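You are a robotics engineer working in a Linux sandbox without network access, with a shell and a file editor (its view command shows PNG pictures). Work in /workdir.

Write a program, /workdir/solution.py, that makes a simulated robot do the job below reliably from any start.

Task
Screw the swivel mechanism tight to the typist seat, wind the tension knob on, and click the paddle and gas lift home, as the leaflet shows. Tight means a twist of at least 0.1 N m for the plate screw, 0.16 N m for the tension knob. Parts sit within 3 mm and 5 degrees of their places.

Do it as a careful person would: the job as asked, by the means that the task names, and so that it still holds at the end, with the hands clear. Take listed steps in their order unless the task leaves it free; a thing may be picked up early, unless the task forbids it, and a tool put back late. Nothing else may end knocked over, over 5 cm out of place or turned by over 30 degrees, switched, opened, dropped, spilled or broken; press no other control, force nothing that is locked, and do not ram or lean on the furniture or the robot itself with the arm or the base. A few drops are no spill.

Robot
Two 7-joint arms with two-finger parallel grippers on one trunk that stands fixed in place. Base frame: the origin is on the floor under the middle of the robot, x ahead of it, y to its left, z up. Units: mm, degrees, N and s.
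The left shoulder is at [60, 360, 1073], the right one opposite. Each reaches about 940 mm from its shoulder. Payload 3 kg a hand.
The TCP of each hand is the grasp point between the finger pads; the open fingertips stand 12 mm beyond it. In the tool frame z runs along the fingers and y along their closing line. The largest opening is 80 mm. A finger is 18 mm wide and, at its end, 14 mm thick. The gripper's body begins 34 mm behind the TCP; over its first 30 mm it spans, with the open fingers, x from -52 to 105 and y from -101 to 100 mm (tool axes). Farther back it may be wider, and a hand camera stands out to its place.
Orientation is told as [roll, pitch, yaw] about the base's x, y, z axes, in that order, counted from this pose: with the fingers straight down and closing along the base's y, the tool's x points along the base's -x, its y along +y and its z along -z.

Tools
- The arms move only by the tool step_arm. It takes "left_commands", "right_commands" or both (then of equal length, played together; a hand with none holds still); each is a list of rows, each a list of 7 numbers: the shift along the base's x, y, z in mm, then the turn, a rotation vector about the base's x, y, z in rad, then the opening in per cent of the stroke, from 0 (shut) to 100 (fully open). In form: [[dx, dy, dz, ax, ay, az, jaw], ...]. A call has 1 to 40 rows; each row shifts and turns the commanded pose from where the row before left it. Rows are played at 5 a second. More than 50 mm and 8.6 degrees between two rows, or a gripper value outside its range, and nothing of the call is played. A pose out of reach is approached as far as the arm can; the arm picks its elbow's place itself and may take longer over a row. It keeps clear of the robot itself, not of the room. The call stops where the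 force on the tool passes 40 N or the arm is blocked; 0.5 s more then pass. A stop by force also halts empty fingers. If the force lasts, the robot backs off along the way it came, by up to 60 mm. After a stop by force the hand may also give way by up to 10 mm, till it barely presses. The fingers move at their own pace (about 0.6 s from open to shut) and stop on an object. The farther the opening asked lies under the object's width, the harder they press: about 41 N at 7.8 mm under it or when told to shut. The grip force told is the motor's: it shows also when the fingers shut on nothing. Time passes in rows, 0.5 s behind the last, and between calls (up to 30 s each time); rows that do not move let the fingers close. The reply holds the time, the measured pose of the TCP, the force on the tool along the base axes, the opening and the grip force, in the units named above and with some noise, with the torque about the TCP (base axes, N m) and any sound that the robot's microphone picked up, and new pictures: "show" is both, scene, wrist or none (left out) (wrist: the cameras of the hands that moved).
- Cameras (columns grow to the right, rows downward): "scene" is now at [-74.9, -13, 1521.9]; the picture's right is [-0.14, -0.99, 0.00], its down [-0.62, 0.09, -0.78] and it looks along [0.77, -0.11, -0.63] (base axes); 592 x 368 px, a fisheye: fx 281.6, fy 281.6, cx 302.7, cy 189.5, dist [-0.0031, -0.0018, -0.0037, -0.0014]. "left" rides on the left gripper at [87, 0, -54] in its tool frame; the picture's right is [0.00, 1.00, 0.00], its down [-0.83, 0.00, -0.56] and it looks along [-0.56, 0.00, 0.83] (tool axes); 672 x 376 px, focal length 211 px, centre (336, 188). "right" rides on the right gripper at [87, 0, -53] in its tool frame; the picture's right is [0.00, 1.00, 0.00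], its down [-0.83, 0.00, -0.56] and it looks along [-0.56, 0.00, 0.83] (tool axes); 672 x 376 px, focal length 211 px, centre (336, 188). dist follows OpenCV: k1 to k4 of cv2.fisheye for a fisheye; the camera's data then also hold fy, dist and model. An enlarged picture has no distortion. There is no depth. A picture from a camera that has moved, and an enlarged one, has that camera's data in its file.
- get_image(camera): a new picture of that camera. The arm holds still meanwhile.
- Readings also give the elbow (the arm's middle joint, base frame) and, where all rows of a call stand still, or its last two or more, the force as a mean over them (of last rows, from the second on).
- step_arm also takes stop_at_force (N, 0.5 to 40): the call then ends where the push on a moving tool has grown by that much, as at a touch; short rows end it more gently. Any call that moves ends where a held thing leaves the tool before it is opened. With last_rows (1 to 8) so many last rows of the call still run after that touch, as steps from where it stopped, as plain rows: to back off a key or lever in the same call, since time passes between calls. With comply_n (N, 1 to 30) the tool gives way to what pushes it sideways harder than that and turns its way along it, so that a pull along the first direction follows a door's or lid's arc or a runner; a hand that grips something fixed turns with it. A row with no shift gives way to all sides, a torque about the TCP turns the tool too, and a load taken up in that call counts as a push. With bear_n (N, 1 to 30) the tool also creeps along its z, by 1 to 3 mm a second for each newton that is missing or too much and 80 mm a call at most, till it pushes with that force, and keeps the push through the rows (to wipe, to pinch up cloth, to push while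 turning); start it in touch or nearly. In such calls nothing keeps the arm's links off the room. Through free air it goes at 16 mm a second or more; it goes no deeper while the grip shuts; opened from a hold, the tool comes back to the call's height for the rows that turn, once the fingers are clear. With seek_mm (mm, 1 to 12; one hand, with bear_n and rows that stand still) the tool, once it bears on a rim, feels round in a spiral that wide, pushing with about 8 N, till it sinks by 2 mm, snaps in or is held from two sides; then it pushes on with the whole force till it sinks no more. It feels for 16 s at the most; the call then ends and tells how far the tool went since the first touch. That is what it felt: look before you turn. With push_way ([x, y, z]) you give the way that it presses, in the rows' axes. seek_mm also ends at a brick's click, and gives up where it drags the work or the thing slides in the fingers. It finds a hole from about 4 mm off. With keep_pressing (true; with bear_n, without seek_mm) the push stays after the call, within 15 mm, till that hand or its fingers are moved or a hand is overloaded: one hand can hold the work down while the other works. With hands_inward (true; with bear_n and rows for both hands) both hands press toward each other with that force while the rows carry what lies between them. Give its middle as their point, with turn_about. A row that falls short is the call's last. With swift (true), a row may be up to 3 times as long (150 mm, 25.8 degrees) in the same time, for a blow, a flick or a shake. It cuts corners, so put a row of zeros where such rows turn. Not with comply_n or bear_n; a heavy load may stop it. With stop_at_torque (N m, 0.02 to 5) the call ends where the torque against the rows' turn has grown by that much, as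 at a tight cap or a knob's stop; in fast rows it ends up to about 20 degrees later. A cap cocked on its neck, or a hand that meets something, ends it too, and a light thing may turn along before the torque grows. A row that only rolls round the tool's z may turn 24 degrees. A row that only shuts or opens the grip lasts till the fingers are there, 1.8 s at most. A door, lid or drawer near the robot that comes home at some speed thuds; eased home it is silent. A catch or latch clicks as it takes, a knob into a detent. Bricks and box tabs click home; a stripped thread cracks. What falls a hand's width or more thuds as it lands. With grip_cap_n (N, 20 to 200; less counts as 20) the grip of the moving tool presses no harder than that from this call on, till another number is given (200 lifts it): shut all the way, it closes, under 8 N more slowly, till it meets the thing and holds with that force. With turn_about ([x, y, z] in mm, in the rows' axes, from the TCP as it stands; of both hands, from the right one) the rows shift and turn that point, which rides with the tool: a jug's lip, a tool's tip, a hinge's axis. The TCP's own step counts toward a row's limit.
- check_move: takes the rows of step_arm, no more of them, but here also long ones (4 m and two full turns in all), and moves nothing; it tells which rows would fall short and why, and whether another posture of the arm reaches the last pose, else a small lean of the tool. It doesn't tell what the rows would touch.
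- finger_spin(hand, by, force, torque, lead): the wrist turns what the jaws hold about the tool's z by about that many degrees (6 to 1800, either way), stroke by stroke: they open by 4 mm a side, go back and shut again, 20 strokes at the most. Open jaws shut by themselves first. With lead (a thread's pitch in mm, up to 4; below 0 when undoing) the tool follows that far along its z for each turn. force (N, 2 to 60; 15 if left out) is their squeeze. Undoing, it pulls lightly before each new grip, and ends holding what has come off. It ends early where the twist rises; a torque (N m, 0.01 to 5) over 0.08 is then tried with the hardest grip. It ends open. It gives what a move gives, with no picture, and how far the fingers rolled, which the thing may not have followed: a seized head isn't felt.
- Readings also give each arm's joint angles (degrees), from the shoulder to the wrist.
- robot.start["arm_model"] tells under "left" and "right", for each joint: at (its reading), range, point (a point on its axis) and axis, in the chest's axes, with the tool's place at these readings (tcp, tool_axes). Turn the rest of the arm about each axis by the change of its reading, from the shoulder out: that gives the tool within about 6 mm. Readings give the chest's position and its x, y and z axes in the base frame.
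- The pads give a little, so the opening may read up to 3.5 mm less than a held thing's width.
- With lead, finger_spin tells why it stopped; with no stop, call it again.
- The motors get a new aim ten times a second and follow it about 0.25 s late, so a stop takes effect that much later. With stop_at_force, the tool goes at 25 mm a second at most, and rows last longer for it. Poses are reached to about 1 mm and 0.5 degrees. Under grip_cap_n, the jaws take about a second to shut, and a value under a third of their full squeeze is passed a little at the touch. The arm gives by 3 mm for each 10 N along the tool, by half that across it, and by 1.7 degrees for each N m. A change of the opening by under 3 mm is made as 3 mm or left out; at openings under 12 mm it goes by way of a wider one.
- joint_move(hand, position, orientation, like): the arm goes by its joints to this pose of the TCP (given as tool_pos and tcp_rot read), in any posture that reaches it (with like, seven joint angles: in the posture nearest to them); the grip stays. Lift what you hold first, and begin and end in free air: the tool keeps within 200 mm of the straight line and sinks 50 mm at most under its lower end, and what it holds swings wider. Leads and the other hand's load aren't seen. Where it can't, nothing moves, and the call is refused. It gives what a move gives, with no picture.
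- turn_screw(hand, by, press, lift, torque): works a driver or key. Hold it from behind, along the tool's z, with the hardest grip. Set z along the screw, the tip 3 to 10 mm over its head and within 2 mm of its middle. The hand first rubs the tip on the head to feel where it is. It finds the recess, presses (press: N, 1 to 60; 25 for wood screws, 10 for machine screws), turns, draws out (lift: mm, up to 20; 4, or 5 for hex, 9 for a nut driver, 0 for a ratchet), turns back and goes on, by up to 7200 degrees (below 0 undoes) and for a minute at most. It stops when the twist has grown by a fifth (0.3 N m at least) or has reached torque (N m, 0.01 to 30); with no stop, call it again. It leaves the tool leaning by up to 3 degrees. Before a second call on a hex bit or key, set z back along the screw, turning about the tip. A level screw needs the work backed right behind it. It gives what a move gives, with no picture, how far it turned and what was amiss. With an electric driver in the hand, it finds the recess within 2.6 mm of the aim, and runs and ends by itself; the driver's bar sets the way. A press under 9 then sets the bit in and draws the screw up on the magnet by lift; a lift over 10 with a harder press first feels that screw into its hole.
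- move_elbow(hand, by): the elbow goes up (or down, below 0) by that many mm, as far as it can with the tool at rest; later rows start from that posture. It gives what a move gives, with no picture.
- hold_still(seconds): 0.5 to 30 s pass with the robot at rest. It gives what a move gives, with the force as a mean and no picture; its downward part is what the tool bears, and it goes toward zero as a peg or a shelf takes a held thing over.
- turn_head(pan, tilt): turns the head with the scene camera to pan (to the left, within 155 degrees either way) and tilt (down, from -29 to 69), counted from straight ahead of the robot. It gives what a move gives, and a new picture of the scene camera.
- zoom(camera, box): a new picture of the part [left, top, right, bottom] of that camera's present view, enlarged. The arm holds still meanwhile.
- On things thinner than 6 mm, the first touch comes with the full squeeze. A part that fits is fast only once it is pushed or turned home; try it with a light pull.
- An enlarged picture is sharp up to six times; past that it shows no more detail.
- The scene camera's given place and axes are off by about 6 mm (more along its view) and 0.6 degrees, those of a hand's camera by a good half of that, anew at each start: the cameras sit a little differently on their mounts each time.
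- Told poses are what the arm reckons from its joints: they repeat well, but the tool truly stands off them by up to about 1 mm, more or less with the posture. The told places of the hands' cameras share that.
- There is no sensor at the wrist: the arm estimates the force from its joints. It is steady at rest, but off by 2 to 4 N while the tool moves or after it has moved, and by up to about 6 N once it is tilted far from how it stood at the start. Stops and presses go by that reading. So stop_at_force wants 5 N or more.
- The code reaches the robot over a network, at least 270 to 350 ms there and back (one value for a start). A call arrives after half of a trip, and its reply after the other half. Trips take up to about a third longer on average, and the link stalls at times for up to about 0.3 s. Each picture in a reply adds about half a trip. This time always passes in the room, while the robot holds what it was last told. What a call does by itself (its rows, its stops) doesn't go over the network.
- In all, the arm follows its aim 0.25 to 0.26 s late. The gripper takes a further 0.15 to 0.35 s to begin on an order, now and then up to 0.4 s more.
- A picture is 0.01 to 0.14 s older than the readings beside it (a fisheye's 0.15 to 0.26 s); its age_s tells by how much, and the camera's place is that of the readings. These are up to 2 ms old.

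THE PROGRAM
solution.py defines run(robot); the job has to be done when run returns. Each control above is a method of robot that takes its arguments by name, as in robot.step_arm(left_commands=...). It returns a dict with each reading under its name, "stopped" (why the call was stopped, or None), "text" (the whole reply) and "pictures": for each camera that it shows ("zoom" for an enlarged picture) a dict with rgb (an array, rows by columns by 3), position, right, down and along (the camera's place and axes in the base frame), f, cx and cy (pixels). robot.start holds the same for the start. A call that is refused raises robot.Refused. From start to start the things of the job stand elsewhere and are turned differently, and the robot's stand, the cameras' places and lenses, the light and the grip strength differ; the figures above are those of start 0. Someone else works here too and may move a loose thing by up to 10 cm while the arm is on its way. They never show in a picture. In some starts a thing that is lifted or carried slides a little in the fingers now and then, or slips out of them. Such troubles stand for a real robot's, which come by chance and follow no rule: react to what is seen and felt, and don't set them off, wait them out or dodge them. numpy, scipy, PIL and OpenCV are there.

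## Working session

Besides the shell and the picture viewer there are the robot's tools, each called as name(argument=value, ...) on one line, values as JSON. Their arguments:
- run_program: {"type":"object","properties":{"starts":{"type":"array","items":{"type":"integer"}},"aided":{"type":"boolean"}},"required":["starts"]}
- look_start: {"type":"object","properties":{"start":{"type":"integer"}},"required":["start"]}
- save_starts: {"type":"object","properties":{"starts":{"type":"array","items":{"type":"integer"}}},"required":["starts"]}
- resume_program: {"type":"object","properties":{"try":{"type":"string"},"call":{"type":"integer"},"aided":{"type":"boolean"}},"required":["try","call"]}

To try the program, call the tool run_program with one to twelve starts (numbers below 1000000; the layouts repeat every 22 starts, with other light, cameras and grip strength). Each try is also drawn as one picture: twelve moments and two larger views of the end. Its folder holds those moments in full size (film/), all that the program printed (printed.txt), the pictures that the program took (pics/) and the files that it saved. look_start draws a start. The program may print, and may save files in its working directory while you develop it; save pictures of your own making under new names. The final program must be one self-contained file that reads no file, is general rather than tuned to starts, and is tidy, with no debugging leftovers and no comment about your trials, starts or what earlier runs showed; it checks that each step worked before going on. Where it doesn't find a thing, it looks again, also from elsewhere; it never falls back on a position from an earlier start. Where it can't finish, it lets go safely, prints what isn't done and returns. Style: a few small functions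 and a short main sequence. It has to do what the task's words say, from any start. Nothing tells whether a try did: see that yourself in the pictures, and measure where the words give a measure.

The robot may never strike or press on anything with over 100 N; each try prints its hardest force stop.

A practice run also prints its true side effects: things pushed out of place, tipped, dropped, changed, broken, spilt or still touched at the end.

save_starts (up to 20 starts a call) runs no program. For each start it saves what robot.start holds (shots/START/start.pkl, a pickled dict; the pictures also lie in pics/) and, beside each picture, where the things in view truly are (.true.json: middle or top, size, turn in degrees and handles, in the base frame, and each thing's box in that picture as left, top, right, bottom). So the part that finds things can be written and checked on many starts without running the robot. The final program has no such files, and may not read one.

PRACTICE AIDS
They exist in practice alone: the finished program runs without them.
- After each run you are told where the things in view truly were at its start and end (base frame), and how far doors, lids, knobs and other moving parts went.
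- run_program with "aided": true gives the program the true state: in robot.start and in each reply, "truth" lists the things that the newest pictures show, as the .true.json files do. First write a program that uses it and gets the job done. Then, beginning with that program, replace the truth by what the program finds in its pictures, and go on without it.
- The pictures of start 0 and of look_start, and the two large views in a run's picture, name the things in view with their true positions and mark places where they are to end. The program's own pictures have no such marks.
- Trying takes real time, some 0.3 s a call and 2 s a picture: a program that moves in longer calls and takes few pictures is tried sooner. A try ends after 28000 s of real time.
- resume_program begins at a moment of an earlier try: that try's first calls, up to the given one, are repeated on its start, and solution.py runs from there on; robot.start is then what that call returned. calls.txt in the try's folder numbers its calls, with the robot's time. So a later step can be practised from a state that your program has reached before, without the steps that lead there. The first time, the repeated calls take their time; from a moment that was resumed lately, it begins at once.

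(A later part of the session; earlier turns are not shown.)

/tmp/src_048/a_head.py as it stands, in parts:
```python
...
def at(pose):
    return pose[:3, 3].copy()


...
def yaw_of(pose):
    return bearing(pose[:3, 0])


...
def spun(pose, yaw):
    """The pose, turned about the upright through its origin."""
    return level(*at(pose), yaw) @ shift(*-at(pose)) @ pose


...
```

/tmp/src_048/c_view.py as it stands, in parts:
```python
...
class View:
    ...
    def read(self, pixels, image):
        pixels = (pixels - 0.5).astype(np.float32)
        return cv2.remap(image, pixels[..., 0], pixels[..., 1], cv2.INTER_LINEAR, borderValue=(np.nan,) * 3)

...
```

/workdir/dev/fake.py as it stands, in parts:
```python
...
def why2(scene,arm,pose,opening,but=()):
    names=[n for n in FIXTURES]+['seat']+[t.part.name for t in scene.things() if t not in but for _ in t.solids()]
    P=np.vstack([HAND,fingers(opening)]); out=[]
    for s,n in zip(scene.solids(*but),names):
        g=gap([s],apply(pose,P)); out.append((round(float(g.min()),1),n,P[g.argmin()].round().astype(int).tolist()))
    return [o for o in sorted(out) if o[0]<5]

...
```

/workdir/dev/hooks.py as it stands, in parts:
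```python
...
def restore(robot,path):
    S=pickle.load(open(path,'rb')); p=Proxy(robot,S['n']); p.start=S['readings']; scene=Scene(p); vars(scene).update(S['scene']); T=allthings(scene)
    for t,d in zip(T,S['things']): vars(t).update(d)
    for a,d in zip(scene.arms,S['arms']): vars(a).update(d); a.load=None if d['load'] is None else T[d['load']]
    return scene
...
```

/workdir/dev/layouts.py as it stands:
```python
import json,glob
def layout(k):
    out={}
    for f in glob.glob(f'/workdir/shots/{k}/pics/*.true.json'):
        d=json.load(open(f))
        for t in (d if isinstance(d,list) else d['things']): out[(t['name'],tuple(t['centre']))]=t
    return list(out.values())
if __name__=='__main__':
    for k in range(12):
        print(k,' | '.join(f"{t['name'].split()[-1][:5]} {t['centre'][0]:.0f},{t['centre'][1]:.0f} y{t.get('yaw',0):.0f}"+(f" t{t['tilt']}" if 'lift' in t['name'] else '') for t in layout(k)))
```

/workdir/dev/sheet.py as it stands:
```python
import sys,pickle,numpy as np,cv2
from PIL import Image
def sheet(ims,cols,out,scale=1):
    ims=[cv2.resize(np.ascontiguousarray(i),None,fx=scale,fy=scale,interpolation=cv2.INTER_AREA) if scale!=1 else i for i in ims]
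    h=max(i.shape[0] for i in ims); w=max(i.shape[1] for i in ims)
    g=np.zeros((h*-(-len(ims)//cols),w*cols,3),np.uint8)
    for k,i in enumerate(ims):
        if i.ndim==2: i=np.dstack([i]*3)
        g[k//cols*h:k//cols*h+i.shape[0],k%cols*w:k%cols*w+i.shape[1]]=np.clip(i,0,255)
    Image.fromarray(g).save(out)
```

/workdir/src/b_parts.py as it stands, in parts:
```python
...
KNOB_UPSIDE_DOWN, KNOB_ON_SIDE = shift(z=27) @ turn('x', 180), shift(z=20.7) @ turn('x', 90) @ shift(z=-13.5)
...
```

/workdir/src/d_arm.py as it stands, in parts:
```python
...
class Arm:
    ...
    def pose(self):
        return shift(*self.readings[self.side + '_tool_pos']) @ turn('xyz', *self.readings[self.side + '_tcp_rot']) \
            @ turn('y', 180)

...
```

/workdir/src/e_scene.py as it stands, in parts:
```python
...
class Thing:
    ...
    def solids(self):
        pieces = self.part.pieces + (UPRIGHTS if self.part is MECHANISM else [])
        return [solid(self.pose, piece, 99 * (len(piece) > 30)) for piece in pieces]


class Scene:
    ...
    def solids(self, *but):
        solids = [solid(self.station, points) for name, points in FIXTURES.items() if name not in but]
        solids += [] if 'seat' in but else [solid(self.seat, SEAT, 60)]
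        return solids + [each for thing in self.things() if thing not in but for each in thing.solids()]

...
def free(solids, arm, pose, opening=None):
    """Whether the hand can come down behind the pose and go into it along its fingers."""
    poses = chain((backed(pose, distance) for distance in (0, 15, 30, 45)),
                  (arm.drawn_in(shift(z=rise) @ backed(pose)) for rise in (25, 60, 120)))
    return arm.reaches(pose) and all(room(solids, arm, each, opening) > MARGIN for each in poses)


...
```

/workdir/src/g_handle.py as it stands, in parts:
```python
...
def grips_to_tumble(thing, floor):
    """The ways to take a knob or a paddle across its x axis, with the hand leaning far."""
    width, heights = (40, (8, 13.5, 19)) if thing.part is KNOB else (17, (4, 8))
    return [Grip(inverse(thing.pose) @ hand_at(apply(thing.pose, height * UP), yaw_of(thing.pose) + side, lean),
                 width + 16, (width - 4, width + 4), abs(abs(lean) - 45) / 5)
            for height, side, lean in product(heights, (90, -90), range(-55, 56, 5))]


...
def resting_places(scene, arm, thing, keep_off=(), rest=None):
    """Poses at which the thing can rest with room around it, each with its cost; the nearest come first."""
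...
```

```bash
cd /workdir && cat dev/hooks.py dev/full.py dev/e21.py dev/x23.py dev/fake.py dev/build.sh dev/ed.py dev/see.py
```

```text
# ======== dev hooks
import pickle, os, sys, time, traceback
from PIL import Image
np.set_printoptions(precision=1, suppress=True, linewidth=220)
TRUE={}; SHOTS=[0]; VERBOSE=[1]
def say(*a):
    if VERBOSE[0]: print(*a,flush=True)
LIMIT=[3000]
class Enough(BaseException): pass
class Proxy:
    def __init__(s,robot,n=0): s.robot,s.n,s.start,s.Refused,s.truth=robot,n,robot.start,robot.Refused,[]
    def __getattr__(s,name):
        f=getattr(s.robot,name)
        def g(**k):
            s.n+=1; r=f(**k); s.last=r
            if r.get('clock',0)>LIMIT[0]: raise Enough
            if name in('zoom','get_image','turn_head'): s.truth=r.get('truth',[])
            extra=' | '.join(l for l in r['text'].split('\n') if l.startswith(('heard','stopped','fingers','strokes','sank','seek','went')))
            if (r.get('stopped') and 'as much as was asked' not in r['stopped']) or 'heard' in extra or name in('finger_spin','joint_move') or 'seek_mm' in k: say(f'   #{s.n} {name} >',brief(r))
            return r
        return g
def brief(r):
    return ' | '.join(l for l in r['text'].split('\n') if not l.startswith(('left_','right_','chest','head','clock','left joints','right joints','stops so','truth')))[:330]
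_shoot=Arm.shoot
def shoot(self,point,half):
    v=_shoot(self,point,half); v.truth=self.robot.truth; v.n=self.robot.n
    os.makedirs('v',exist_ok=True)
    pickle.dump(dict(rgb=v.rgb.astype(np.uint8),f=v.f,centre=v.centre,told=v.told,pose=v.pose,point=point,half=half,tcp=self.pose,held=self.held,width=self.width,side=self.side,bench=self.bench,truth=v.truth,by=[f.name for f in traceback.extract_stack()[-5:-1]]),open(f'v/{v.n:04d}.pkl','wb'))
    return v
Arm.shoot=shoot
def draw(view,name,pieces=None,pose=None,marks=()):
    im=view.rgb.astype(np.uint8).copy()
    if pieces is not None:
        for u in view.project(apply(pose,outline(view,pieces,pose,5)[0])): cv2.circle(im,(int(u[0]),int(u[1])),0,(255,0,255),-1)
    for m in marks:
        u=view.project(m); cv2.drawMarker(im,(int(u[0]),int(u[1])),(0,255,0),cv2.MARKER_CROSS,9)
    Image.fromarray(im).save(f'd{view.n:04d}_{name}.png')
def true(scene,name,near=None,cam=None):
    if cam: scene.robot.get_image(camera=cam)
    T=[t for t in scene.robot.truth if name in t['name']]
    if near is not None: T=sorted(T,key=lambda t:length(np.array(t['centre'])-near))[:1]
    return [(t['centre'],t.get('yaw'),t.get('tilt')) for t in T]
def pp(pose): return 'None' if pose is None else f'{at(pose)} y{yaw_of(pose):.1f}'
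def show(a,tag=''):
    r=a.readings; h=a.side
    say(tag,'#',a.robot.n,r['clock'],r[h+'_tool_pos'],r[h+'_tcp_rot'],'F',r[h+'_contact_force'],'w',a.width,'q',[int(q) for q in r[h+'_joint angles']])
PARTS={p.name:p for p in (MECHANISM,SCREW,KNOB,PADDLE,LIFT,DRIVER)}
def allthings(scene): return [scene.mechanism,scene.knob,scene.paddle,scene.lift,scene.driver,*scene.screws]
def checkpoint(scene,name):
    T=allthings(scene)
    S=dict(n=scene.robot.n,scene={k:v for k,v in vars(scene).items() if isinstance(v,(np.ndarray,int,float,set))},things=[{k:v for k,v in vars(t).items() if k!='part'} for t in T],
           arms=[dict({k:v for k,v in vars(a).items() if k not in('robot','readings','load','sounds')},load=T.index(a.load) if a.load else None) for a in scene.arms],readings={k:v for k,v in scene.left.readings.items() if k not in('pictures','truth')})
    pickle.dump(S,open(f'ck_{name}.pkl','wb')); say('CHECKPOINT',name,'call',S['n'],'clock',scene.left.readings['clock'])
def restore(robot,path):
    S=pickle.load(open(path,'rb')); p=Proxy(robot,S['n']); p.start=S['readings']; scene=Scene(p); vars(scene).update(S['scene']); T=allthings(scene)
    for t,d in zip(T,S['things']): vars(t).update(d)
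    for a,d in zip(scene.arms,S['arms']): vars(a).update(d); a.load=None if d['load'] is None else T[d['load']]
    return scene
def wrapf(name,after):
    f=globals()[name]
    def g(*a,**k):
        r=f(*a,**k); after(r,*a,**k); return r
    globals()[name]=g
wrapf('overview',lambda r,s:say('overview',pp(s.seat),at(s.station)))
wrapf('calibrate',lambda r,s,a:say('calibrate',a.side,at(a.mount),Rotation.from_matrix(a.mount[:3,:3]).as_rotvec(degrees=True).round(2).tolist(),pp(s.seat),true(s,'seat')))
wrapf('find_driver',lambda r,s:say('driver',at(s.station),true(s,'electric')))
wrapf('matches',lambda r,s,a,v,t,near,reach:VERBOSE[0]>1 and say('  matches',v.n,t.part.name,near[:2].round(),[(round(float(c),2),*at(p)[:2].round().tolist()) for c,p in r[:3]]))
wrapf('carry',lambda r,s,a,t,g:say(' carried',r,a.side,t.part.name,'#',s.robot.n))
wrapf('inspect',lambda r,s,a,t,p,*k:say(' inspect',s.robot.n,t.part.name,r,pp(t.pose) if r else p,true(s,t.part.name,p)))
wrapf('sink_lift',lambda r,s,m:say(' sunk',at(s.lift.pose),true(s,'lift',cam='right')))
wrapf('drag_lift',lambda r,s,a:say(' dragged',at(s.lift.pose),bearing(s.lift.pose[:3,2]),true(s,'lift',cam='right')))
wrapf('take',lambda r,s,a,t,g:(say(' take',a.side,t.part.name,pp(t.pose),'lean',a.split(a.pose)[0][:2].round(),'cost',round(g.cost,1),'w',a.width,'#',s.robot.n)))
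wrapf('move_both',lambda r,s,*a,**k:r and say('  both',r,at(s.left.pose),s.left.force,at(s.right.pose),s.right.force))
wrapf('find_seat',lambda r,s,a:say('seat',a.side,pp(s.seat),true(s,'seat')))
wrapf('misfit',lambda r,s,a:say('  misfit',round(r,2),(at(s.mechanism.pose)-at(s.seat))[:2],round(yaw_of(s.mechanism.pose)-yaw_of(s.seat),2),true(s,'mechanism')))
wrapf('drive',lambda r,s,t,*a:say('  driven #',s.robot.n,t.fast,round(t.pose[2,3]-s.right.bench-58,1)))

def wrapm(name,after):
    f=getattr(Arm,name)
    def g(self,*a,**k):
        r=f(self,*a,**k); after(r,self,*a,**k); return r
    setattr(Arm,name,g)
def caller(): return traceback.extract_stack()[-4].name
wrapm('feel',lambda r,a,goal,**k:(VERBOSE[0]>1 or caller() not in ('close_on','put')) and say('   feel',caller(),'#',a.robot.n,r,at(a.pose)-at(goal),a.force))
wrapm('bear',lambda r,a,f,**k:caller() not in ('ease','drive') and say('   bear',caller(),f,at(a.pose),a.force))
wrapf('head_in',lambda r,v,p,kn,st:say('   head',v.n,None if r is None else (at(inverse(p)@r),np.degrees((inverse(p)@r)[:2,2]))))
wrapf('shape_in',lambda r,v,part,p,reach:(part is BIT or (r is None and part.sure!=0.55) or reach==8) and say('   shape',part.name,v.n,None if r is None else r-at(p),[round(float(m[0]),2) for m in match_shape(v,part,[p],reach)[:2]]))
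wrapf('touch_top',lambda r,s,t:say('  top',t.part.name,r[0].side,round(r[1],1),true(s,t.part.name,cam=r[0].side)))
wrapf('peer',lambda r,s,a,k:say('  peer',k,a.side,'#',s.robot.n,r[0],None if r[1] is None else (r[1]-apply(s.mechanism.pose,HOLES[k]))[:2],None if r[2] is None else (r[2]-r[1])[:2]))
_mate=mate
def mate(arm,hand,*a):
    try: _mate(arm,hand,*a)
    finally: say('  mate',arm.load.part.name,'#',arm.robot.n,at(arm.pose)-at(hand))
wrapf('recover',lambda r,s:say(' RECOVERED #',s.robot.n))
def logged(step):
    def g(scene):
        try: step(scene)
        except Exception as e:
            say('TROUBLE #',scene.robot.n,' < '.join(f.name for f in traceback.extract_tb(e.__traceback__)[::-1] if f.name!='g'))
            if not isinstance(e,Trouble): traceback.print_exc()
            raise
        checkpoint(scene,step.__name__)
    g.__name__=step.__name__; return g
STEPS=[(w,logged(f)) for w,f in STEPS]
_run,_Scene=run,Scene
def guarded(robot):
    try: _run(robot)
    except Enough: say('DEV TIME LIMIT')
def run(robot): guarded(Proxy(robot))
def here(robot,*paths):
    for p in paths:
        S=pickle.load(open('/workdir/runs/'+p,'rb'))
        if abs(S['readings']['clock']-robot.start['clock'])<0.2: return p
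def resume(robot,path,first=None):
    """go on after the checkpoint's step"""
    global Scene,STEPS
    scene=restore(robot,'/workdir/runs/'+path); names=[f.__name__ for _,f in STEPS]
    STEPS=STEPS[names.index(first) if first else names.index(path.split('ck_')[1][:-4])+1:]
    Scene=lambda r:scene
    guarded(robot)

def lite(robot,side):
    scene=Scene(robot)
    for arm in scene.arms: arm.move(shift(z=max(arm.home[2, 3] - arm.aim[2, 3], 0)) @ arm.aim, arm.home)
    overview(scene); arm=getattr(scene,side); calibrate(scene,arm)
    T=robot.start['truth']; scene.robot.turn_head(pan=0,tilt=42); T=T+scene.robot.truth
    def g(n): return [t for t in T if t['name']==n][0]
    c=lambda n:g(n)['centre'][:2]
    scene.station=shift(*c('electric cross screwdriver'),arm.bench); scene.driver.pose=scene.station@DRIVER.rests[0]
    scene.mechanism.pose=level(*c('swivel mechanism'),740,g('swivel mechanism')['yaw'])@shift(-24)
    scene.knob.pose=shift(*c('tension knob'),740)
    scene.paddle.pose=level(*c('lever paddle'),740,g('lever paddle')['yaw']-90)@shift(0,-29)
    return scene,arm
def safely(scene,f,*a):
    try: return f(*a)
    except Trouble as e:
        say('TROUBLE #',scene.robot.n,e,' < '.join(x.name for x in traceback.extract_tb(e.__traceback__)[::-1])); recover(scene)
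def lifts(robot):
    scene,arm=lite(robot,'right'); lift=scene.lift
    search(scene, arm, [lift], apply(scene.station, [-170, -100, 0]), 300)
    search(scene, arm, scene.screws, apply(scene.station, [-225, 0, 0]), 450, [(0, 0)])
    def one(along,flip):
        find(scene,arm,lift)
        mouth=at(scene.seat)+[-40,0,85]
        def grips(t,floor):
            G=grips_across(t,(along,),50)
            return [g for g in G if (g.pose[2,0]>0)==flip]
        goal=pick(scene,arm,lift,turns_at(shift(*mouth-LIFT_TIP)),grips)
        if goal is None: return say('no grip',along,flip)
        for tag in ('level','upright'):
            if tag=='upright': travel(scene,arm,goal@inverse(arm.held))
            v=arm.shoot(at(arm.pose),400); p=arm.pose@arm.held
            say(' INHAND',along,flip,tag,v.n,apply(p,[0,0,-18.5]),round(np.degrees(np.arccos(p[2,2]))),true(scene,'lift'),arm.readings['right_torque'])
        put(scene,arm,lift.pose)
    for a in ((0,True),(-24,True),(24,True),(0,False)): safely(scene,one,*a)
    for s in scene.screws[:3]:
        if s.pose is not None:
            def d():
                find(scene,arm,s); was=at(s.pose); r=drag(scene,arm,s); say(' DRAG',r,was,at(s.pose)-was); find(scene,arm,s); say('   moved',at(s.pose)-was)
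            safely(scene,d)
def flips(robot):
    scene,arm=lite(robot,'left')
    for lean in (35,50):
        out=[]
        for over in range(0,16,2):
            p=hand_at((900,360,800),0,-lean); p=shift(over-arm.overreach(p))@p; p=shift(over-arm.overreach(p))@p
            out.append((over,arm.can_follow(way(scene,arm,arm.aim,backed(p))+[p])))
        say('REACH',lean,out)
    def peek(t,tag):
        for ang in ((0,0),(17,180)):
            v=look(scene,arm,scene.floor(arm,at(t.pose)),15+1.25*extent(t.part),*ang); say(' PEEK',tag,v.n,pp(t.pose),true(scene,t.part.name))
    knob,paddle=scene.knob,scene.paddle
    for t in (knob,paddle):
        def d():
            find(scene,arm,t); was=at(t.pose); r=drag(scene,arm,t); say(' DRAG',r,was,at(t.pose)-was); find(scene,arm,t); say('   moved',at(t.pose)-was)
        safely(scene,d)
    def k():
        for tag,rest in (('side',KNOB_ON_SIDE),('down',KNOB_UPSIDE_DOWN),('side',KNOB_ON_SIDE),('up',shift())):
            say(' TUMBLE',tag,tumble(scene,arm,knob,rest)); peek(knob,tag)
    safely(scene,k)
    def p():
        say(' TUMBLE',tumble(scene,arm,paddle,turn('x',-118)@shift(0,-72,-9)))
        paddle.pose=level(*at(paddle.pose)[:2],arm.bench,yaw_of(paddle.pose)+180)@shift(y=-35)
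        peek(paddle,'down'); find(scene,arm,paddle); peek(paddle,'down')
        paddle.pose=paddle.pose@PADDLE_UPSIDE_DOWN
        say(' TUMBLE',tumble(scene,arm,paddle,PADDLE_ON_TIP)); find(scene,arm,paddle); peek(paddle,'up')
    safely(scene,p)
    def s():
        for t,y in ((knob,60),(paddle,0)):
            find(scene,arm,t); carry(scene,arm,t,turns_at(shift(*at(scene.seat)+[-100,y+40,0]))); peek(t,'seat')
            v=look(scene,arm,at(scene.seat),230); say(' WIDE',v.n)
    safely(scene,s)
def run(robot):
    T=[t for t in robot.start['truth'] if t['name']=='typist seat'][0]['centre']
    LEFT=[(712,142),(758,-1),(768,-82),(764,83)]
    try: (flips if min(np.hypot(T[0]-x,T[1]-y) for x,y in LEFT)<4 else lifts)(Proxy(robot))
    except Enough: pass
LIMIT[0]=900
exec(open('/workdir/dev/fake.py').read())
Arm.feel0=Arm.feel
def feel(s,goal,**k): s.feel0(goal,**k); return True
def test(name,f):
    LOG.clear(); t0=time.time()
    try: r=f()
    except Trouble as e: r=e
    print(name,r,LOG,round(time.time()-t0))
for k in (32,33,25,28):
    scene=restore(None,f'/workdir/runs/048_start{k}/ck_survey.pkl'); arm=scene.left; knob,paddle=scene.knob,scene.paddle
    Arm.feel=feel
    for t in (knob,paddle): was=at(t.pose); test('drag',lambda:(drag(scene,arm,t),was,at(t.pose)-was))
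    Arm.feel=Arm.feel0
    for rest in (KNOB_ON_SIDE,KNOB_UPSIDE_DOWN,KNOB_ON_SIDE,shift()): test('knob',lambda:(tumble(scene,arm,knob,rest),at(knob.pose)))
    test('paddle',lambda:tumble(scene,arm,paddle,turn('x',-118)@shift(0,-72,-9)))
    paddle.pose=level(*at(paddle.pose)[:2],arm.bench,yaw_of(paddle.pose)+180)@shift(y=-35)@PADDLE_UPSIDE_DOWN
    test('paddle',lambda:tumble(scene,arm,paddle,PADDLE_ON_TIP))
# kinematic stand-in for planning tests: perception is replaced by the stored poses
exec(open('/workdir/dev/off.py').read())
import time
class Fake:
    Refused=type('Refused',(Exception,),{})
    def __init__(s,readings): s.start=dict(readings); s.r=dict(readings); s.n=0; s.rows=0; s.worst=-999; s.truth=[]
    def joint_move(s,**k): s.r[k["hand"]+"_joint angles"]=[0]*7; return dict(s.r,stopped=None,text="")
    def check_move(s,**k): return dict(text='every row is in reach')
    def step_arm(s,**k):
        s.n+=1
        for side in('left','right'):
            rows=k.get(side+'_commands') or []
            assert len(rows)<=40
            for r in rows:
                assert length(r[:3])<=50.01 and length(r[3:6])<=np.radians(8.6),r
                s.r[side+'_tool_pos']=np.add(s.r[side+'_tool_pos'],r[:3])
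                s.r[side+'_tcp_rot']=(Rotation.from_rotvec(r[3:6])*Rotation.from_euler('xyz',s.r[side+'_tcp_rot'],degrees=True)).as_euler('xyz',degrees=True)
                s.r[side+'_gripper_width']=r[6]*.8; s.rows+=1
        return dict(s.r,stopped=None,text='')
def take(scene,arm,thing,grip):
    arm.opening=grip.opening
    travel(scene, arm, backed(thing.pose @ grip.pose))
    arm.feel(thing.pose@grip.pose,step=4); arm.grip(np.mean(grip.widths))
    arm.load,arm.held=thing,inverse(grip.pose); LOG.append(f'{arm.side[0]}:{thing.part.name.split()[-1]}({grip.cost:.0f})')
def find(scene,arm,thing): look(scene,arm,scene.floor(arm,at(thing.pose)),15+1.25*extent(thing.part))
def find_seat(scene,arm): look(scene,arm,at(scene.seat),110)
Arm.shoot=lambda s,p,h:None
LOG=[]
h=open('/workdir/dev/hooks.py').read()
exec(h[h.index('def allthings'):h.index('def wrapf')].replace("p=Proxy(robot,S['n']); p.start=S['readings']","p=Fake(S['readings'])"))
def why(scene,arm,pose,opening,*but):
    names=[n for n in FIXTURES]+['seat']+[t.part.name for t in scene.things() for _ in t.solids()]
    out=[(round(room([s],arm,pose,opening),1),n) for s,n in zip(scene.solids(),names)]
    return sorted(out)[:3],round(arm.overreach(pose)),round(arm.split(pose)[1])
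from layouts import layout
def make(k,rng):
    S=pickle.load(open(f'/workdir/shots/{k}/start.pkl','rb')); scene=Scene(Fake(S)); T={}
    for t in layout(k): T.setdefault(t['name'],[]).append(t)
    g=lambda n:T[n][0]; c=lambda n:g(n)['centre'][:2]
    scene.seat=level(*c('typist seat'),795,g('typist seat')['yaw'])
    scene.station=shift(*c('electric cross screwdriver'),740); scene.driver.pose=scene.station@DRIVER.rests[0]
    scene.mechanism.pose=level(*c('swivel mechanism'),740,g('swivel mechanism')['yaw'])@shift(-24)
    scene.knob.pose=shift(*c('tension knob'),740)
    scene.paddle.pose=level(*c('lever paddle'),740,g('lever paddle')['yaw']-90)@shift(0,-29)
    l=g('short gas lift'); scene.lift.pose=level(*l['centre'][:2],740,l['yaw']+(0 if k==0 else 81 if k==5 else rng.uniform(0,360)))@LIFT.rests[0 if l['tilt']>45 else 1]@shift(z=19*(l['tilt']>45))
    scene.screws=[Thing(SCREW,level(*t['centre'][:2],740,rng.uniform(0,360))@shift(5.7)@SCREW.rests[0]) for t in T['plate screw']]
    for a in scene.arms: a.move(a.home)
    return scene
def why2(scene,arm,pose,opening,but=()):
    names=[n for n in FIXTURES]+['seat']+[t.part.name for t in scene.things() if t not in but for _ in t.solids()]
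    P=np.vstack([HAND,fingers(opening)]); out=[]
    for s,n in zip(scene.solids(*but),names):
        g=gap([s],apply(pose,P)); out.append((round(float(g.min()),1),n,P[g.argmin()].round().astype(int).tolist()))
    return [o for o in sorted(out) if o[0]<5]

_draw=draw_seat
def draw_seat(scene,hands,way): LOG.append(f'seat{way[:2].round()}'); _draw(scene,hands,way)
#!/bin/bash
# dev/build.sh experiment.py  -> solution.py for practice; without argument the plain program
cd /workdir
if [ -z "$1" ]; then cat src/*.py > solution.py; else cat src/*.py dev/hooks.py "$@" > solution.py; fi
python3 -m py_compile solution.py
def sub(f,a,b,n=1):
    f='/workdir/'+f; s=open(f).read(); assert s.count(a)>=1,(f,a); open(f,'w').write(s.replace(a,b,n))
def redef(f,name,new):
    """replace a top-level function"""
    import re
    f='/workdir/'+f; s=open(f).read(); m=re.search(r'^def '+name+r'\(.*?(?=^\S|\Z)',s,re.S|re.M); assert m,name
    tail='\n\n' if m.end()<len(s) else ''
    open(f,'w').write(s[:m.start()]+(new.strip('\n')+'\n'+tail if new.strip() else '')+s[m.end():])
exec(open('/workdir/dev/off.py').read())
run,cols,scale=sys.argv[1],int(sys.argv[2]),float(sys.argv[3])
V=[load(run,int(n)) for n in sys.argv[4:]] or views(run)
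sheet([label(bright(v.rgb,.8),v.n) for v in V],cols,'/workdir/my/a.png',scale)
```

```bash
cd /workdir && cat dev/off.py && cat > dev/x24.py <<'E'
exec(open('/workdir/dev/fake.py').read())
scene=restore(None,f'/workdir/runs/048_start25/ck_survey.pkl'); arm=scene.left; knob,paddle=scene.knob,scene.paddle
places=list(islice(resting_places(scene, arm, knob, rest=KNOB_ON_SIDE), 240))[::3]
print(len(places),at(knob.pose),[(at(p).round(),round(yaw_of(p))) for p,c in places[:10]])
for yaw in (0,90):
  knob.pose=spun(knob.pose,yaw)
  G=grips_to_tumble(knob,740)
  for g in G:
    if abs(g.cost)<1.1:
      h=knob.pose@g.pose
      f=free(scene.solids(),arm,h,g.opening)
      n=sum(free(scene.solids(knob),arm,p@g.pose,g.opening) for p,c in places)
      print(at(g.pose).round(),g.pose[:3,2].round(2),f,n,why2(scene,arm,h,g.opening), why2(scene,arm,places[0][0]@g.pose,g.opening,(knob,)),(places[0][0]@g.pose)[:3,2].round(2))
E
python3 dev/x24.py
```

```text
# offline helpers: loads the sources
import sys,glob,pickle; sys.path.insert(0,'/workdir/dev')
for f in sorted(glob.glob('/workdir/src/*.py')): exec(compile(open(f).read(),f,'exec'))
from sheet import sheet
np.set_printoptions(precision=2, suppress=True, linewidth=200)
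def unlog(e):
    v=View.__new__(View); v.rgb=e['rgb'].astype(np.float32); v.f=e['f']; v.centre=e['centre']; v.told=e['told']; v.pose=e['pose']; return v
def overlay(view,pieces,pose,crop=None,size=200,img=None):
    im=(view.rgb if img is None else np.dstack([img]*3) if img.ndim==2 else img).clip(0,255).astype(np.uint8)
    u=view.project(apply(pose,outline(view,pieces,pose,3)[0]))
    if crop:
        c=view.project(at(pose)); s=size/(2*crop*view.f/length(at(pose)-at(view.pose)))
        im=cv2.warpAffine(im,np.array([[s,0,size/2-s*(c[0]-.5)],[0,s,size/2-s*(c[1]-.5)]]),(size,size),flags=cv2.INTER_CUBIC); u=(u-c)*s+size/2+.5
    else: im=im.copy()
    for p in u: cv2.circle(im,(int(p[0]),int(p[1])),0,(255,0,255),-1)
    return im
def load(run,n):
    e=pickle.load(open(glob.glob(f'/workdir/runs/{run}/v/{n:04d}.pkl')[0],'rb')); v=unlog(e); v.e=e; v.n=n; return v
def views(run):
    return [load(run,int(f[-8:-4])) for f in sorted(glob.glob(f'/workdir/runs/{run}/v/*.pkl'))]
def label(im,t):
    im=np.ascontiguousarray(np.clip(im,0,255).astype(np.uint8)); cv2.putText(im,str(t),(4,26),0,.9,(255,0,255),2); return im
def bright(im,g=.65): return 255*(np.clip(im,0,255)/255.)**g
80 [846.68 158.04 739.7 ] [(array([847., 172., 760.]), 0), (array([837., 148., 760.]), 135), (array([860., 158., 760.]), -90), (array([817., 168., 760.]), 45), (array([827., 145., 760.]), 180), (array([836., 168., 760.]), -45), (array([833., 138., 760.]), 90), (array([856., 128., 760.]), -135), (array([847., 192., 760.]), 0), (array([837., 168., 760.]), 135)]
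[ 0. -0.  8.] [ 0.    0.77 -0.64] False 0 [(-20.7, 'seat', [-52, 17, -82]), (-5.1, 'bench', [-9, -42, 12]), (4.1, 'mechanism', [-20, -102, -45])] [(-20.2, 'seat', [73, -13, -61]), (-18.8, 'bench', [62, -80, -106])] [0.   0.64 0.77]
[ 0. -0.  8.] [ 0.    0.71 -0.71] False 0 [(-19.9, 'seat', [-52, 17, -82]), (-5.4, 'bench', [-9, -42, 12])] [(-22.6, 'seat', [84, -13, -81]), (-16.4, 'bench', [20, -102, -75])] [0.   0.71 0.71]
[ 0. -0.  8.] [ 0.    0.64 -0.77] False 0 [(-15.8, 'seat', [-52, 17, -82]), (-5.6, 'bench', [-9, -42, 12])] [(-20.2, 'seat', [84, -13, -81]), (-18.8, 'bench', [35, -80, -106])] [0.   0.77 0.64]
[ 0. -0.  8.] [ 0.   -0.64 -0.77] False 1 [(-14.5, 'bench', [95, -13, -48]), (-1.2, 'paddle', [73, 0, -61]), (-0.3, 'paddle', [73, -13, -61])] [(-19.6, 'seat', [-52, -17, -82])] [ 0.    0.77 -0.64]
[ 0. -0.  8.] [ 0.   -0.71 -0.71] False 5 [(-17.8, 'bench', [107, -13, -68]), (-3.1, 'paddle', [84, -13, -81]), (0.5, 'paddle', [73, -13, -61])] [(-11.3, 'seat', [-52, -17, -82])] [ 0.    0.71 -0.71]
[ 0. -0.  8.] [ 0.   -0.77 -0.64] False 4 [(-9.5, 'bench', [107, -13, -68]), (4.3, 'paddle', [84, -13, -81])] [(-5.7, 'seat', [-52, -17, -63])] [ 0.    0.64 -0.77]
[ 0. -0.  8.] [-0.   -0.77 -0.64] False 0 [(-5.1, 'bench', [-9, -42, 12]), (0.8, 'paddle', [-52, 0, -63]), (3.9, 'paddle', [-52, 17, -63])] [(-24.4, 'seat', [84, -13, -81]), (-1.8, 'bench', [95, -13, -48])] [-0.    0.64 -0.77]
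[ 0. -0.  8.] [-0.   -0.71 -0.71] False 0 [(-5.4, 'bench', [-9, -42, 12])] [(-18.4, 'seat', [84, -13, -81]), (-10.7, 'bench', [95, -13, -48])] [-0.    0.71 -0.71]
[ 0. -0.  8.] [-0.   -0.64 -0.77] False 0 [(-5.6, 'bench', [-9, -42, 12])] [(-25.6, 'seat', [80, -50, -106]), (-18.6, 'bench', [95, -13, -48])] [-0.    0.77 -0.64]
[ 0. -0.  8.] [-0.    0.64 -0.77] False 0 [(-16.8, 'seat', [55, -13, -80]), (-14.5, 'bench', [95, -13, -48])] [(-18.4, 'bench', [-39, 23, -112]), (-7.6, 'seat', [-52, -17, -82])] [-0.    0.77  0.64]
[ 0. -0.  8.] [-0.    0.71 -0.71] False 0 [(-26.2, 'seat', [80, -50, -106]), (-17.8, 'bench', [107, -13, -68])] [(-16.4, 'bench', [-20, -102, -75]), (-6.7, 'seat', [-52, 17, -63])] [-0.    0.71  0.71]
[ 0. -0.  8.] [-0.    0.77 -0.64] False 0 [(-24.6, 'seat', [62, -80, -106]), (-9.5, 'bench', [107, -13, -68]), (4.1, 'mechanism', [20, 102, -45])] [(-17.2, 'bench', [-36, -17, -82]), (-5.7, 'seat', [-52, 17, -63])] [-0.    0.64  0.77]
[ 0. -0. 14.] [ 0.    0.77 -0.64] False 0 [(-21.2, 'seat', [-52, 17, -82]), (0.4, 'bench', [-9, -42, 12]), (4.1, 'mechanism', [-20, -102, -45])] [(-20.7, 'seat', [73, -13, -61]), (-18.8, 'bench', [62, -80, -106])] [0.   0.64 0.77]
[ 0. -0. 14.] [ 0.    0.71 -0.71] False 0 [(-18.5, 'seat', [-52, 17, -82]), (0.1, 'bench', [-9, -42, 12])] [(-24.0, 'seat', [73, -13, -61]), (-16.4, 'bench', [20, -102, -75])] [0.   0.71 0.71]
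[ 0. -0. 14.] [ 0.    0.64 -0.77] False 0 [(-13.5, 'seat', [-20, 102, -45]), (-0.1, 'bench', [-9, -42, 12])] [(-20.2, 'seat', [84, -13, -81]), (-18.8, 'bench', [35, -80, -106])] [0.   0.77 0.64]
[ 0. -0. 14.] [ 0.   -0.64 -0.77] False 2 [(-9.0, 'bench', [95, -13, -48]), (3.2, 'paddle', [107, -13, -68]), (4.3, 'paddle', [73, -13, -61])] [(-19.6, 'seat', [-52, -17, -82])] [ 0.    0.77 -0.64]
[ 0. -0. 14.] [ 0.   -0.71 -0.71] False 4 [(-17.9, 'bench', [95, -13, -48]), (-4.0, 'paddle', [73, 0, -61]), (-0.5, 'paddle', [73, -13, -61])] [(-12.2, 'seat', [-52, -17, -63])] [ 0.    0.71 -0.71]
[ 0. -0. 14.] [ 0.   -0.77 -0.64] False 4 [(-15.0, 'bench', [107, -13, -68]), (-1.2, 'paddle', [84, -13, -81]), (3.2, 'paddle', [73, -13, -61])] [(-11.2, 'seat', [-52, -17, -63])] [ 0.    0.64 -0.77]
[ 0. -0. 14.] [-0.   -0.77 -0.64] False 0 [(0.4, 'bench', [-9, -42, 12])] [(-24.4, 'seat', [84, -13, -81]), (-1.8, 'bench', [95, -13, -48])] [-0.    0.64 -0.77]
[ 0. -0. 14.] [-0.   -0.71 -0.71] False 0 [(0.1, 'bench', [-9, -42, 12])] [(-18.4, 'seat', [84, -13, -81]), (-10.7, 'bench', [95, -13, -48])] [-0.    0.71 -0.71]
[ 0. -0. 14.] [-0.   -0.64 -0.77] False 0 [(-0.1, 'bench', [-9, -42, 12])] [(-25.6, 'seat', [80, -50, -106]), (-18.6, 'bench', [95, -13, -48])] [-0.    0.77 -0.64]
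[ 0. -0. 14.] [-0.    0.64 -0.77] False 0 [(-21.4, 'seat', [84, -13, -81]), (-9.0, 'bench', [95, -13, -48])] [(-18.4, 'bench', [-39, 23, -112]), (-12.6, 'seat', [-52, 17, -63])] [-0.    0.77  0.64]
[ 0. -0. 14.] [-0.    0.71 -0.71] False 0 [(-21.3, 'seat', [80, -50, -106]), (-17.9, 'bench', [95, -13, -48])] [(-16.4, 'bench', [-20, -102, -75]), (-12.2, 'seat', [-52, 17, -63])] [-0.    0.71  0.71]
[ 0. -0. 14.] [-0.    0.77 -0.64] False 0 [(-20.2, 'seat', [80, -50, -106]), (-15.0, 'bench', [107, -13, -68]), (4.1, 'mechanism', [20, 102, -45])] [(-17.2, 'bench', [-36, -17, -82]), (-5.7, 'seat', [-52, -17, -63])] [-0.    0.64  0.77]
[ 0. -0. 19.] [ 0.    0.77 -0.64] False 0 [(-21.2, 'seat', [-52, 17, -82]), (4.6, 'mechanism', [-20, -102, -45])] [(-20.7, 'seat', [73, -13, -61]), (-18.8, 'bench', [62, -80, -106])] [0.   0.64 0.77]
[ 0. -0. 19.] [ 0.    0.71 -0.71] False 0 [(-15.2, 'seat', [-20, 102, -45])] [(-24.0, 'seat', [73, -13, -61]), (-16.4, 'bench', [20, -102, -75])] [0.   0.71 0.71]
[ 0. -0. 19.] [ 0.    0.64 -0.77] False 0 [(-12.6, 'seat', [-20, 102, -45])] [(-20.2, 'seat', [84, -13, -81]), (-18.8, 'bench', [35, -80, -106])] [0.   0.77 0.64]
[ 0. -0. 19.] [ 0.   -0.64 -0.77] False 2 [(-3.5, 'bench', [95, -13, -48]), (-2.3, 'paddle', [107, 0, -68])] [(-19.6, 'seat', [-52, -17, -82])] [ 0.    0.77 -0.64]
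[ 0. -0. 19.] [ 0.   -0.71 -0.71] False 3 [(-12.4, 'bench', [95, -13, -48]), (1.5, 'paddle', [73, -13, -61]), (1.5, 'paddle', [73, -13, -61])] [(-17.7, 'seat', [-52, -17, -63])] [ 0.    0.71 -0.71]
[ 0. -0. 19.] [ 0.   -0.77 -0.64] False 4 [(-17.5, 'bench', [107, -13, -68]), (-2.3, 'paddle', [73, 0, -61]), (-0.9, 'paddle', [73, -13, -61])] [(-16.7, 'seat', [-52, -17, -63])] [ 0.    0.64 -0.77]
[ 0. -0. 19.] [-0.   -0.77 -0.64] False 0 [] [(-24.4, 'seat', [84, -13, -81]), (-1.8, 'bench', [95, -13, -48])] [-0.    0.64 -0.77]
[ 0. -0. 19.] [-0.   -0.71 -0.71] False 0 [] [(-18.4, 'seat', [84, -13, -81]), (-10.7, 'bench', [95, -13, -48])] [-0.    0.71 -0.71]
[ 0. -0. 19.] [-0.   -0.64 -0.77] False 0 [] [(-25.6, 'seat', [80, -50, -106]), (-18.6, 'bench', [95, -13, -48])] [-0.    0.77 -0.64]
[ 0. -0. 19.] [-0.    0.64 -0.77] False 0 [(-26.1, 'seat', [84, -13, -81]), (-3.5, 'bench', [95, -13, -48])] [(-18.4, 'bench', [-39, 23, -112]), (-18.0, 'seat', [-52, 17, -63])] [-0.    0.77  0.64]
[ 0. -0. 19.] [-0.    0.71 -0.71] False 0 [(-16.7, 'seat', [84, -13, -81]), (-12.4, 'bench', [95, -13, -48])] [(-16.4, 'bench', [-20, -102, -75]), (-12.7, 'seat', [-52, -17, -63])] [-0.    0.71  0.71]
[ 0. -0. 19.] [-0.    0.77 -0.64] False 0 [(-25.7, 'seat', [80, -50, -106]), (-17.5, 'bench', [107, -13, -68]), (4.6, 'mechanism', [20, 102, -45])] [(-17.2, 'bench', [-36, -17, -82]), (-5.7, 'seat', [-52, -17, -63])] [-0.    0.64  0.77]
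[0. 0. 8.] [ 0.    0.77 -0.64] False 0 [(-23.3, 'seat', [0, -94, -34]), (-17.9, 'leaflet', [-31, 54, -260]), (-5.1, 'bench', [-9, -42, 12])] [(-20.2, 'seat', [73, -13, -61]), (-18.8, 'bench', [62, -80, -106])] [0.   0.64 0.77]
[0. 0. 8.] [ 0.    0.71 -0.71] False 0 [(-25.5, 'seat', [-20, -102, -45]), (-7.1, 'leaflet', [-54, 31, -260]), (-5.4, 'bench', [-9, -42, 12])] [(-22.6, 'seat', [84, -13, -81]), (-16.4, 'bench', [20, -102, -75])] [0.   0.71 0.71]
[0. 0. 8.] [ 0.    0.64 -0.77] False 0 [(-23.6, 'seat', [-20, -102, -45]), (-5.6, 'bench', [-9, -42, 12]), (4.0, 'leaflet', [-54, 31, -260])] [(-20.2, 'seat', [84, -13, -81]), (-18.8, 'bench', [35, -80, -106])] [0.   0.77 0.64]
[0. 0. 8.] [ 0.   -0.64 -0.77] False 1 [(-14.5, 'bench', [95, -13, -48]), (-7.6, 'mechanism', [80, -50, -106]), (-6.3, 'seat', [-18, -94, -34]), (2.5, 'paddle', [18, 81, -34]), (4.8, 'mechanism', [73, -13, -61])] [(-19.6, 'seat', [-52, -17, -82])] [ 0.    0.77 -0.64]
[0. 0. 8.] [ 0.   -0.71 -0.71] False 5 [(-17.8, 'bench', [107, -13, -68]), (-4.7, 'seat', [-18, -94, -34]), (-1.6, 'mechanism', [80, -50, -106]), (-0.7, 'paddle', [18, 81, -34]), (0.5, 'mechanism', [73, -13, -61]), (0.7, 'mechanism', [80, -50, -145]), (2.9, 'mechanism', [84, -13, -81])] [(-11.3, 'seat', [-52, -17, -82])] [ 0.    0.71 -0.71]
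[0. 0. 8.] [ 0.   -0.77 -0.64] False 4 [(-11.9, 'mechanism', [80, -50, -106]), (-9.5, 'bench', [107, -13, -68]), (-3.7, 'paddle', [18, 94, -34]), (-3.0, 'seat', [-18, -94, -34]), (4.1, 'mechanism', [80, -50, -145]), (4.3, 'mechanism', [84, -13, -81])] [(-5.7, 'seat', [-52, -17, -63])] [ 0.    0.64 -0.77]
[0. 0. 8.] [-0.   -0.77 -0.64] False 0 [(-5.1, 'bench', [-9, -42, 12]), (-3.7, 'paddle', [-18, -94, -34]), (-3.0, 'seat', [18, 94, -34]), (2.9, 'mechanism', [-52, 0, -45])] [(-24.4, 'seat', [84, -13, -81]), (-1.8, 'bench', [95, -13, -48])] [-0.    0.64 -0.77]
[0. 0. 8.] [-0.   -0.71 -0.71] False 0 [(-5.4, 'bench', [-9, -42, 12]), (-4.7, 'seat', [18, 94, -34]), (-0.7, 'paddle', [-18, -94, -34]), (0.1, 'mechanism', [-52, 17, -45])] [(-18.4, 'seat', [84, -13, -81]), (-10.7, 'bench', [95, -13, -48])] [-0.    0.71 -0.71]
[0. 0. 8.] [-0.   -0.64 -0.77] False 0 [(-6.3, 'seat', [18, 94, -34]), (-5.6, 'bench', [-9, -42, 12]), (2.5, 'paddle', [-18, -94, -34])] [(-25.6, 'seat', [80, -50, -106]), (-18.6, 'bench', [95, -13, -48])] [-0.    0.77 -0.64]
[0. 0. 8.] [-0.    0.64 -0.77] False 0 [(-23.6, 'seat', [20, 102, -45]), (-14.5, 'bench', [95, -13, -48]), (4.0, 'leaflet', [54, -31, -260])] [(-18.4, 'bench', [-39, 23, -112]), (-7.6, 'seat', [-52, -17, -82])] [-0.    0.77  0.64]
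[0. 0. 8.] [-0.    0.71 -0.71] False 0 [(-25.5, 'seat', [20, 102, -45]), (-17.8, 'bench', [107, -13, -68]), (-7.1, 'leaflet', [54, -31, -260])] [(-16.4, 'bench', [-20, -102, -75]), (-6.7, 'seat', [-52, 17, -63])] [-0.    0.71  0.71]
[0. 0. 8.] [-0.    0.77 -0.64] False 0 [(-23.3, 'seat', [0, 94, -34]), (-17.9, 'leaflet', [31, -54, -260]), (-9.5, 'bench', [107, -13, -68])] [(-17.2, 'bench', [-36, -17, -82]), (-5.7, 'seat', [-52, 17, -63])] [-0.    0.64  0.77]
[ 0.  0. 14.] [ 0.    0.77 -0.64] False 0 [(-26.1, 'seat', [-20, -102, -45]), (-17.9, 'leaflet', [-31, 54, -260]), (0.4, 'bench', [-9, -42, 12])] [(-20.7, 'seat', [73, -13, -61]), (-18.8, 'bench', [62, -80, -106])] [0.   0.64 0.77]
[ 0.  0. 14.] [ 0.    0.71 -0.71] False 0 [(-24.6, 'seat', [-18, -94, -34]), (-7.1, 'leaflet', [-54, 31, -260]), (0.1, 'bench', [-9, -42, 12])] [(-24.0, 'seat', [73, -13, -61]), (-16.4, 'bench', [20, -102, -75])] [0.   0.71 0.71]
[ 0.  0. 14.] [ 0.    0.64 -0.77] False 0 [(-25.2, 'seat', [-18, -94, -34]), (-0.1, 'bench', [-9, -42, 12]), (4.0, 'leaflet', [-54, 31, -260])] [(-20.2, 'seat', [84, -13, -81]), (-18.8, 'bench', [35, -80, -106])] [0.   0.77 0.64]
[ 0.  0. 14.] [ 0.   -0.64 -0.77] False 2 [(-9.0, 'bench', [95, -13, -48]), (-7.6, 'mechanism', [80, -50, -106]), (-2.1, 'seat', [-18, -94, -34]), (3.2, 'mechanism', [107, -13, -68])] [(-19.6, 'seat', [-52, -17, -82])] [ 0.    0.77 -0.64]
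[ 0.  0. 14.] [ 0.   -0.71 -0.71] False 4 [(-17.9, 'bench', [95, -13, -48]), (-3.9, 'mechanism', [80, -50, -106]), (-2.9, 'seat', [-18, -94, -34]), (2.0, 'mechanism', [73, -13, -61]), (3.9, 'mechanism', [80, -50, -106]), (4.8, 'paddle', [18, 81, -34])] [(-12.2, 'seat', [-52, -17, -63])] [ 0.    0.71 -0.71]
[ 0.  0. 14.] [ 0.   -0.77 -0.64] False 4 [(-15.0, 'bench', [107, -13, -68]), (-7.6, 'mechanism', [80, -50, -106]), (-3.0, 'seat', [-18, -94, -34]), (-1.2, 'mechanism', [84, -13, -81]), (1.6, 'paddle', [18, 81, -34]), (3.2, 'mechanism', [73, -13, -61]), (4.1, 'mechanism', [80, -50, -145])] [(-11.2, 'seat', [-52, -17, -63])] [ 0.    0.64 -0.77]
[ 0.  0. 14.] [-0.   -0.77 -0.64] False 0 [(-3.0, 'seat', [18, 94, -34]), (-0.4, 'mechanism', [-52, 17, -45]), (0.4, 'bench', [-9, -42, 12]), (1.6, 'paddle', [-18, -94, -34])] [(-24.4, 'seat', [84, -13, -81]), (-1.8, 'bench', [95, -13, -48])] [-0.    0.64 -0.77]
[ 0.  0. 14.] [-0.   -0.71 -0.71] False 0 [(-2.9, 'seat', [18, 94, -34]), (0.1, 'bench', [-9, -42, 12]), (4.8, 'paddle', [-18, -94, -34])] [(-18.4, 'seat', [84, -13, -81]), (-10.7, 'bench', [95, -13, -48])] [-0.    0.71 -0.71]
[ 0.  0. 14.] [-0.   -0.64 -0.77] False 0 [(-2.1, 'seat', [18, 94, -34]), (-0.1, 'bench', [-9, -42, 12])] [(-25.6, 'seat', [80, -50, -106]), (-18.6, 'bench', [95, -13, -48])] [-0.    0.77 -0.64]
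[ 0.  0. 14.] [-0.    0.64 -0.77] False 0 [(-25.2, 'seat', [18, 94, -34]), (-9.0, 'bench', [95, -13, -48]), (4.0, 'leaflet', [54, -31, -260])] [(-18.4, 'bench', [-39, 23, -112]), (-12.6, 'seat', [-52, 17, -63])] [-0.    0.77  0.64]
[ 0.  0. 14.] [-0.    0.71 -0.71] False 0 [(-24.6, 'seat', [18, 94, -34]), (-17.9, 'bench', [95, -13, -48]), (-7.1, 'leaflet', [54, -31, -260])] [(-16.4, 'bench', [-20, -102, -75]), (-12.2, 'seat', [-52, 17, -63])] [-0.    0.71  0.71]
[ 0.  0. 14.] [-0.    0.77 -0.64] False 0 [(-26.1, 'seat', [20, 102, -45]), (-17.9, 'leaflet', [31, -54, -260]), (-15.0, 'bench', [107, -13, -68])] [(-17.2, 'bench', [-36, -17, -82]), (-5.7, 'seat', [-52, -17, -63])] [-0.    0.64  0.77]
[ 0.  0. 19.] [ 0.    0.77 -0.64] False 0 [(-26.1, 'seat', [-18, -94, -34]), (-17.9, 'leaflet', [-31, 54, -260])] [(-20.7, 'seat', [73, -13, -61]), (-18.8, 'bench', [62, -80, -106])] [0.   0.64 0.77]
[ 0.  0. 19.] [ 0.    0.71 -0.71] False 0 [(-22.9, 'seat', [-18, -94, -34]), (-7.1, 'leaflet', [-54, 31, -260])] [(-24.0, 'seat', [73, -13, -61]), (-16.4, 'bench', [20, -102, -75])] [0.   0.71 0.71]
[ 0.  0. 19.] [ 0.    0.64 -0.77] False 0 [(-19.7, 'seat', [-18, -94, -34]), (4.0, 'leaflet', [-54, 31, -260])] [(-20.2, 'seat', [84, -13, -81]), (-18.8, 'bench', [35, -80, -106])] [0.   0.77 0.64]
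[ 0.  0. 19.] [ 0.   -0.64 -0.77] False 2 [(-7.6, 'mechanism', [80, -50, -106]), (-3.5, 'bench', [95, -13, -48]), (-0.7, 'mechanism', [107, -13, -68]), (0.8, 'seat', [0, -94, -34])] [(-19.6, 'seat', [-52, -17, -82])] [ 0.    0.77 -0.64]
[ 0.  0. 19.] [ 0.   -0.71 -0.71] False 3 [(-12.4, 'bench', [95, -13, -48]), (-9.4, 'mechanism', [80, -50, -106]), (1.9, 'seat', [0, -94, -34])] [(-17.7, 'seat', [-52, -17, -63])] [ 0.    0.71 -0.71]
[ 0.  0. 19.] [ 0.   -0.77 -0.64] False 4 [(-17.5, 'bench', [107, -13, -68]), (-2.1, 'mechanism', [80, -50, -106]), (-0.7, 'mechanism', [73, -13, -61]), (1.4, 'seat', [-18, -94, -34]), (2.1, 'mechanism', [80, -50, -106]), (3.7, 'mechanism', [84, -13, -81])] [(-16.7, 'seat', [-52, -17, -63])] [ 0.    0.64 -0.77]
[ 0.  0. 19.] [-0.   -0.77 -0.64] False 0 [(1.4, 'seat', [18, 94, -34])] [(-24.4, 'seat', [84, -13, -81]), (-1.8, 'bench', [95, -13, -48])] [-0.    0.64 -0.77]
[ 0.  0. 19.] [-0.   -0.71 -0.71] False 0 [(1.9, 'seat', [0, 94, -34])] [(-18.4, 'seat', [84, -13, -81]), (-10.7, 'bench', [95, -13, -48])] [-0.    0.71 -0.71]
[ 0.  0. 19.] [-0.   -0.64 -0.77] False 0 [(0.8, 'seat', [0, 94, -34])] [(-25.6, 'seat', [80, -50, -106]), (-18.6, 'bench', [95, -13, -48])] [-0.    0.77 -0.64]
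[ 0.  0. 19.] [-0.    0.64 -0.77] False 0 [(-19.7, 'seat', [18, 94, -34]), (-3.5, 'bench', [95, -13, -48]), (4.0, 'leaflet', [54, -31, -260])] [(-18.4, 'bench', [-39, 23, -112]), (-18.0, 'seat', [-52, 17, -63])] [-0.    0.77  0.64]
[ 0.  0. 19.] [-0.    0.71 -0.71] False 0 [(-22.9, 'seat', [18, 94, -34]), (-12.4, 'bench', [95, -13, -48]), (-7.1, 'leaflet', [54, -31, -260])] [(-16.4, 'bench', [-20, -102, -75]), (-12.7, 'seat', [-52, -17, -63])] [-0.    0.71  0.71]
[ 0.  0. 19.] [-0.    0.77 -0.64] False 0 [(-26.1, 'seat', [18, 94, -34]), (-17.9, 'leaflet', [31, -54, -260]), (-17.5, 'bench', [107, -13, -68])] [(-17.2, 'bench', [-36, -17, -82]), (-5.7, 'seat', [-52, -17, -63])] [-0.    0.64  0.77]
```

```bash
cd /workdir && cat > dev/x24.py <<'E'
exec(open('/workdir/dev/fake.py').read())
for k in (25,28,32):
  scene=restore(None,f'/workdir/runs/048_start{k}/ck_survey.pkl'); arm=scene.left; knob,paddle=scene.knob,scene.paddle
  places=list(islice(resting_places(scene, arm, knob, rest=KNOB_ON_SIDE), 240))[::3]
  was=knob.pose; print(k,at(was),at(scene.seat))
  for yaw in range(0,360,45):
    knob.pose=spun(was,yaw)
    G=[g for g in grips_to_tumble(knob,740) if free(scene.solids(),arm,knob.pose@g.pose,g.opening)]
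    ok=[(g,sum(free(scene.solids(knob),arm,p@g.pose,g.opening) for p,c in places)) for g in G if abs(g.pose[1,2])>.5]
    print(yaw,len(G),[(round(g.pose[2,3]),round(np.degrees(np.arcsin(g.pose[1,2]))),n) for g,n in ok if n])
E
python3 dev/x24.py
```

```text
25 [846.68 158.04 739.7 ] [768.1  -82.16 794.9 ]
0 0 []
45 3 []
90 0 []
135 0 []
180 0 []
225 3 []
270 0 []
315 0 []
28 [874.59 312.73 740.1 ] [764.76  84.   795.  ]
0 0 []
45 4 []
90 0 []
135 0 []
180 0 []
225 4 []
270 0 []
315 0 []
32 [944.29 364.19 739.8 ] [712.39 141.7  795.1 ]
0 0 []
45 0 []
90 0 []
135 0 []
180 0 []
225 0 []
270 0 []
315 0 []
```

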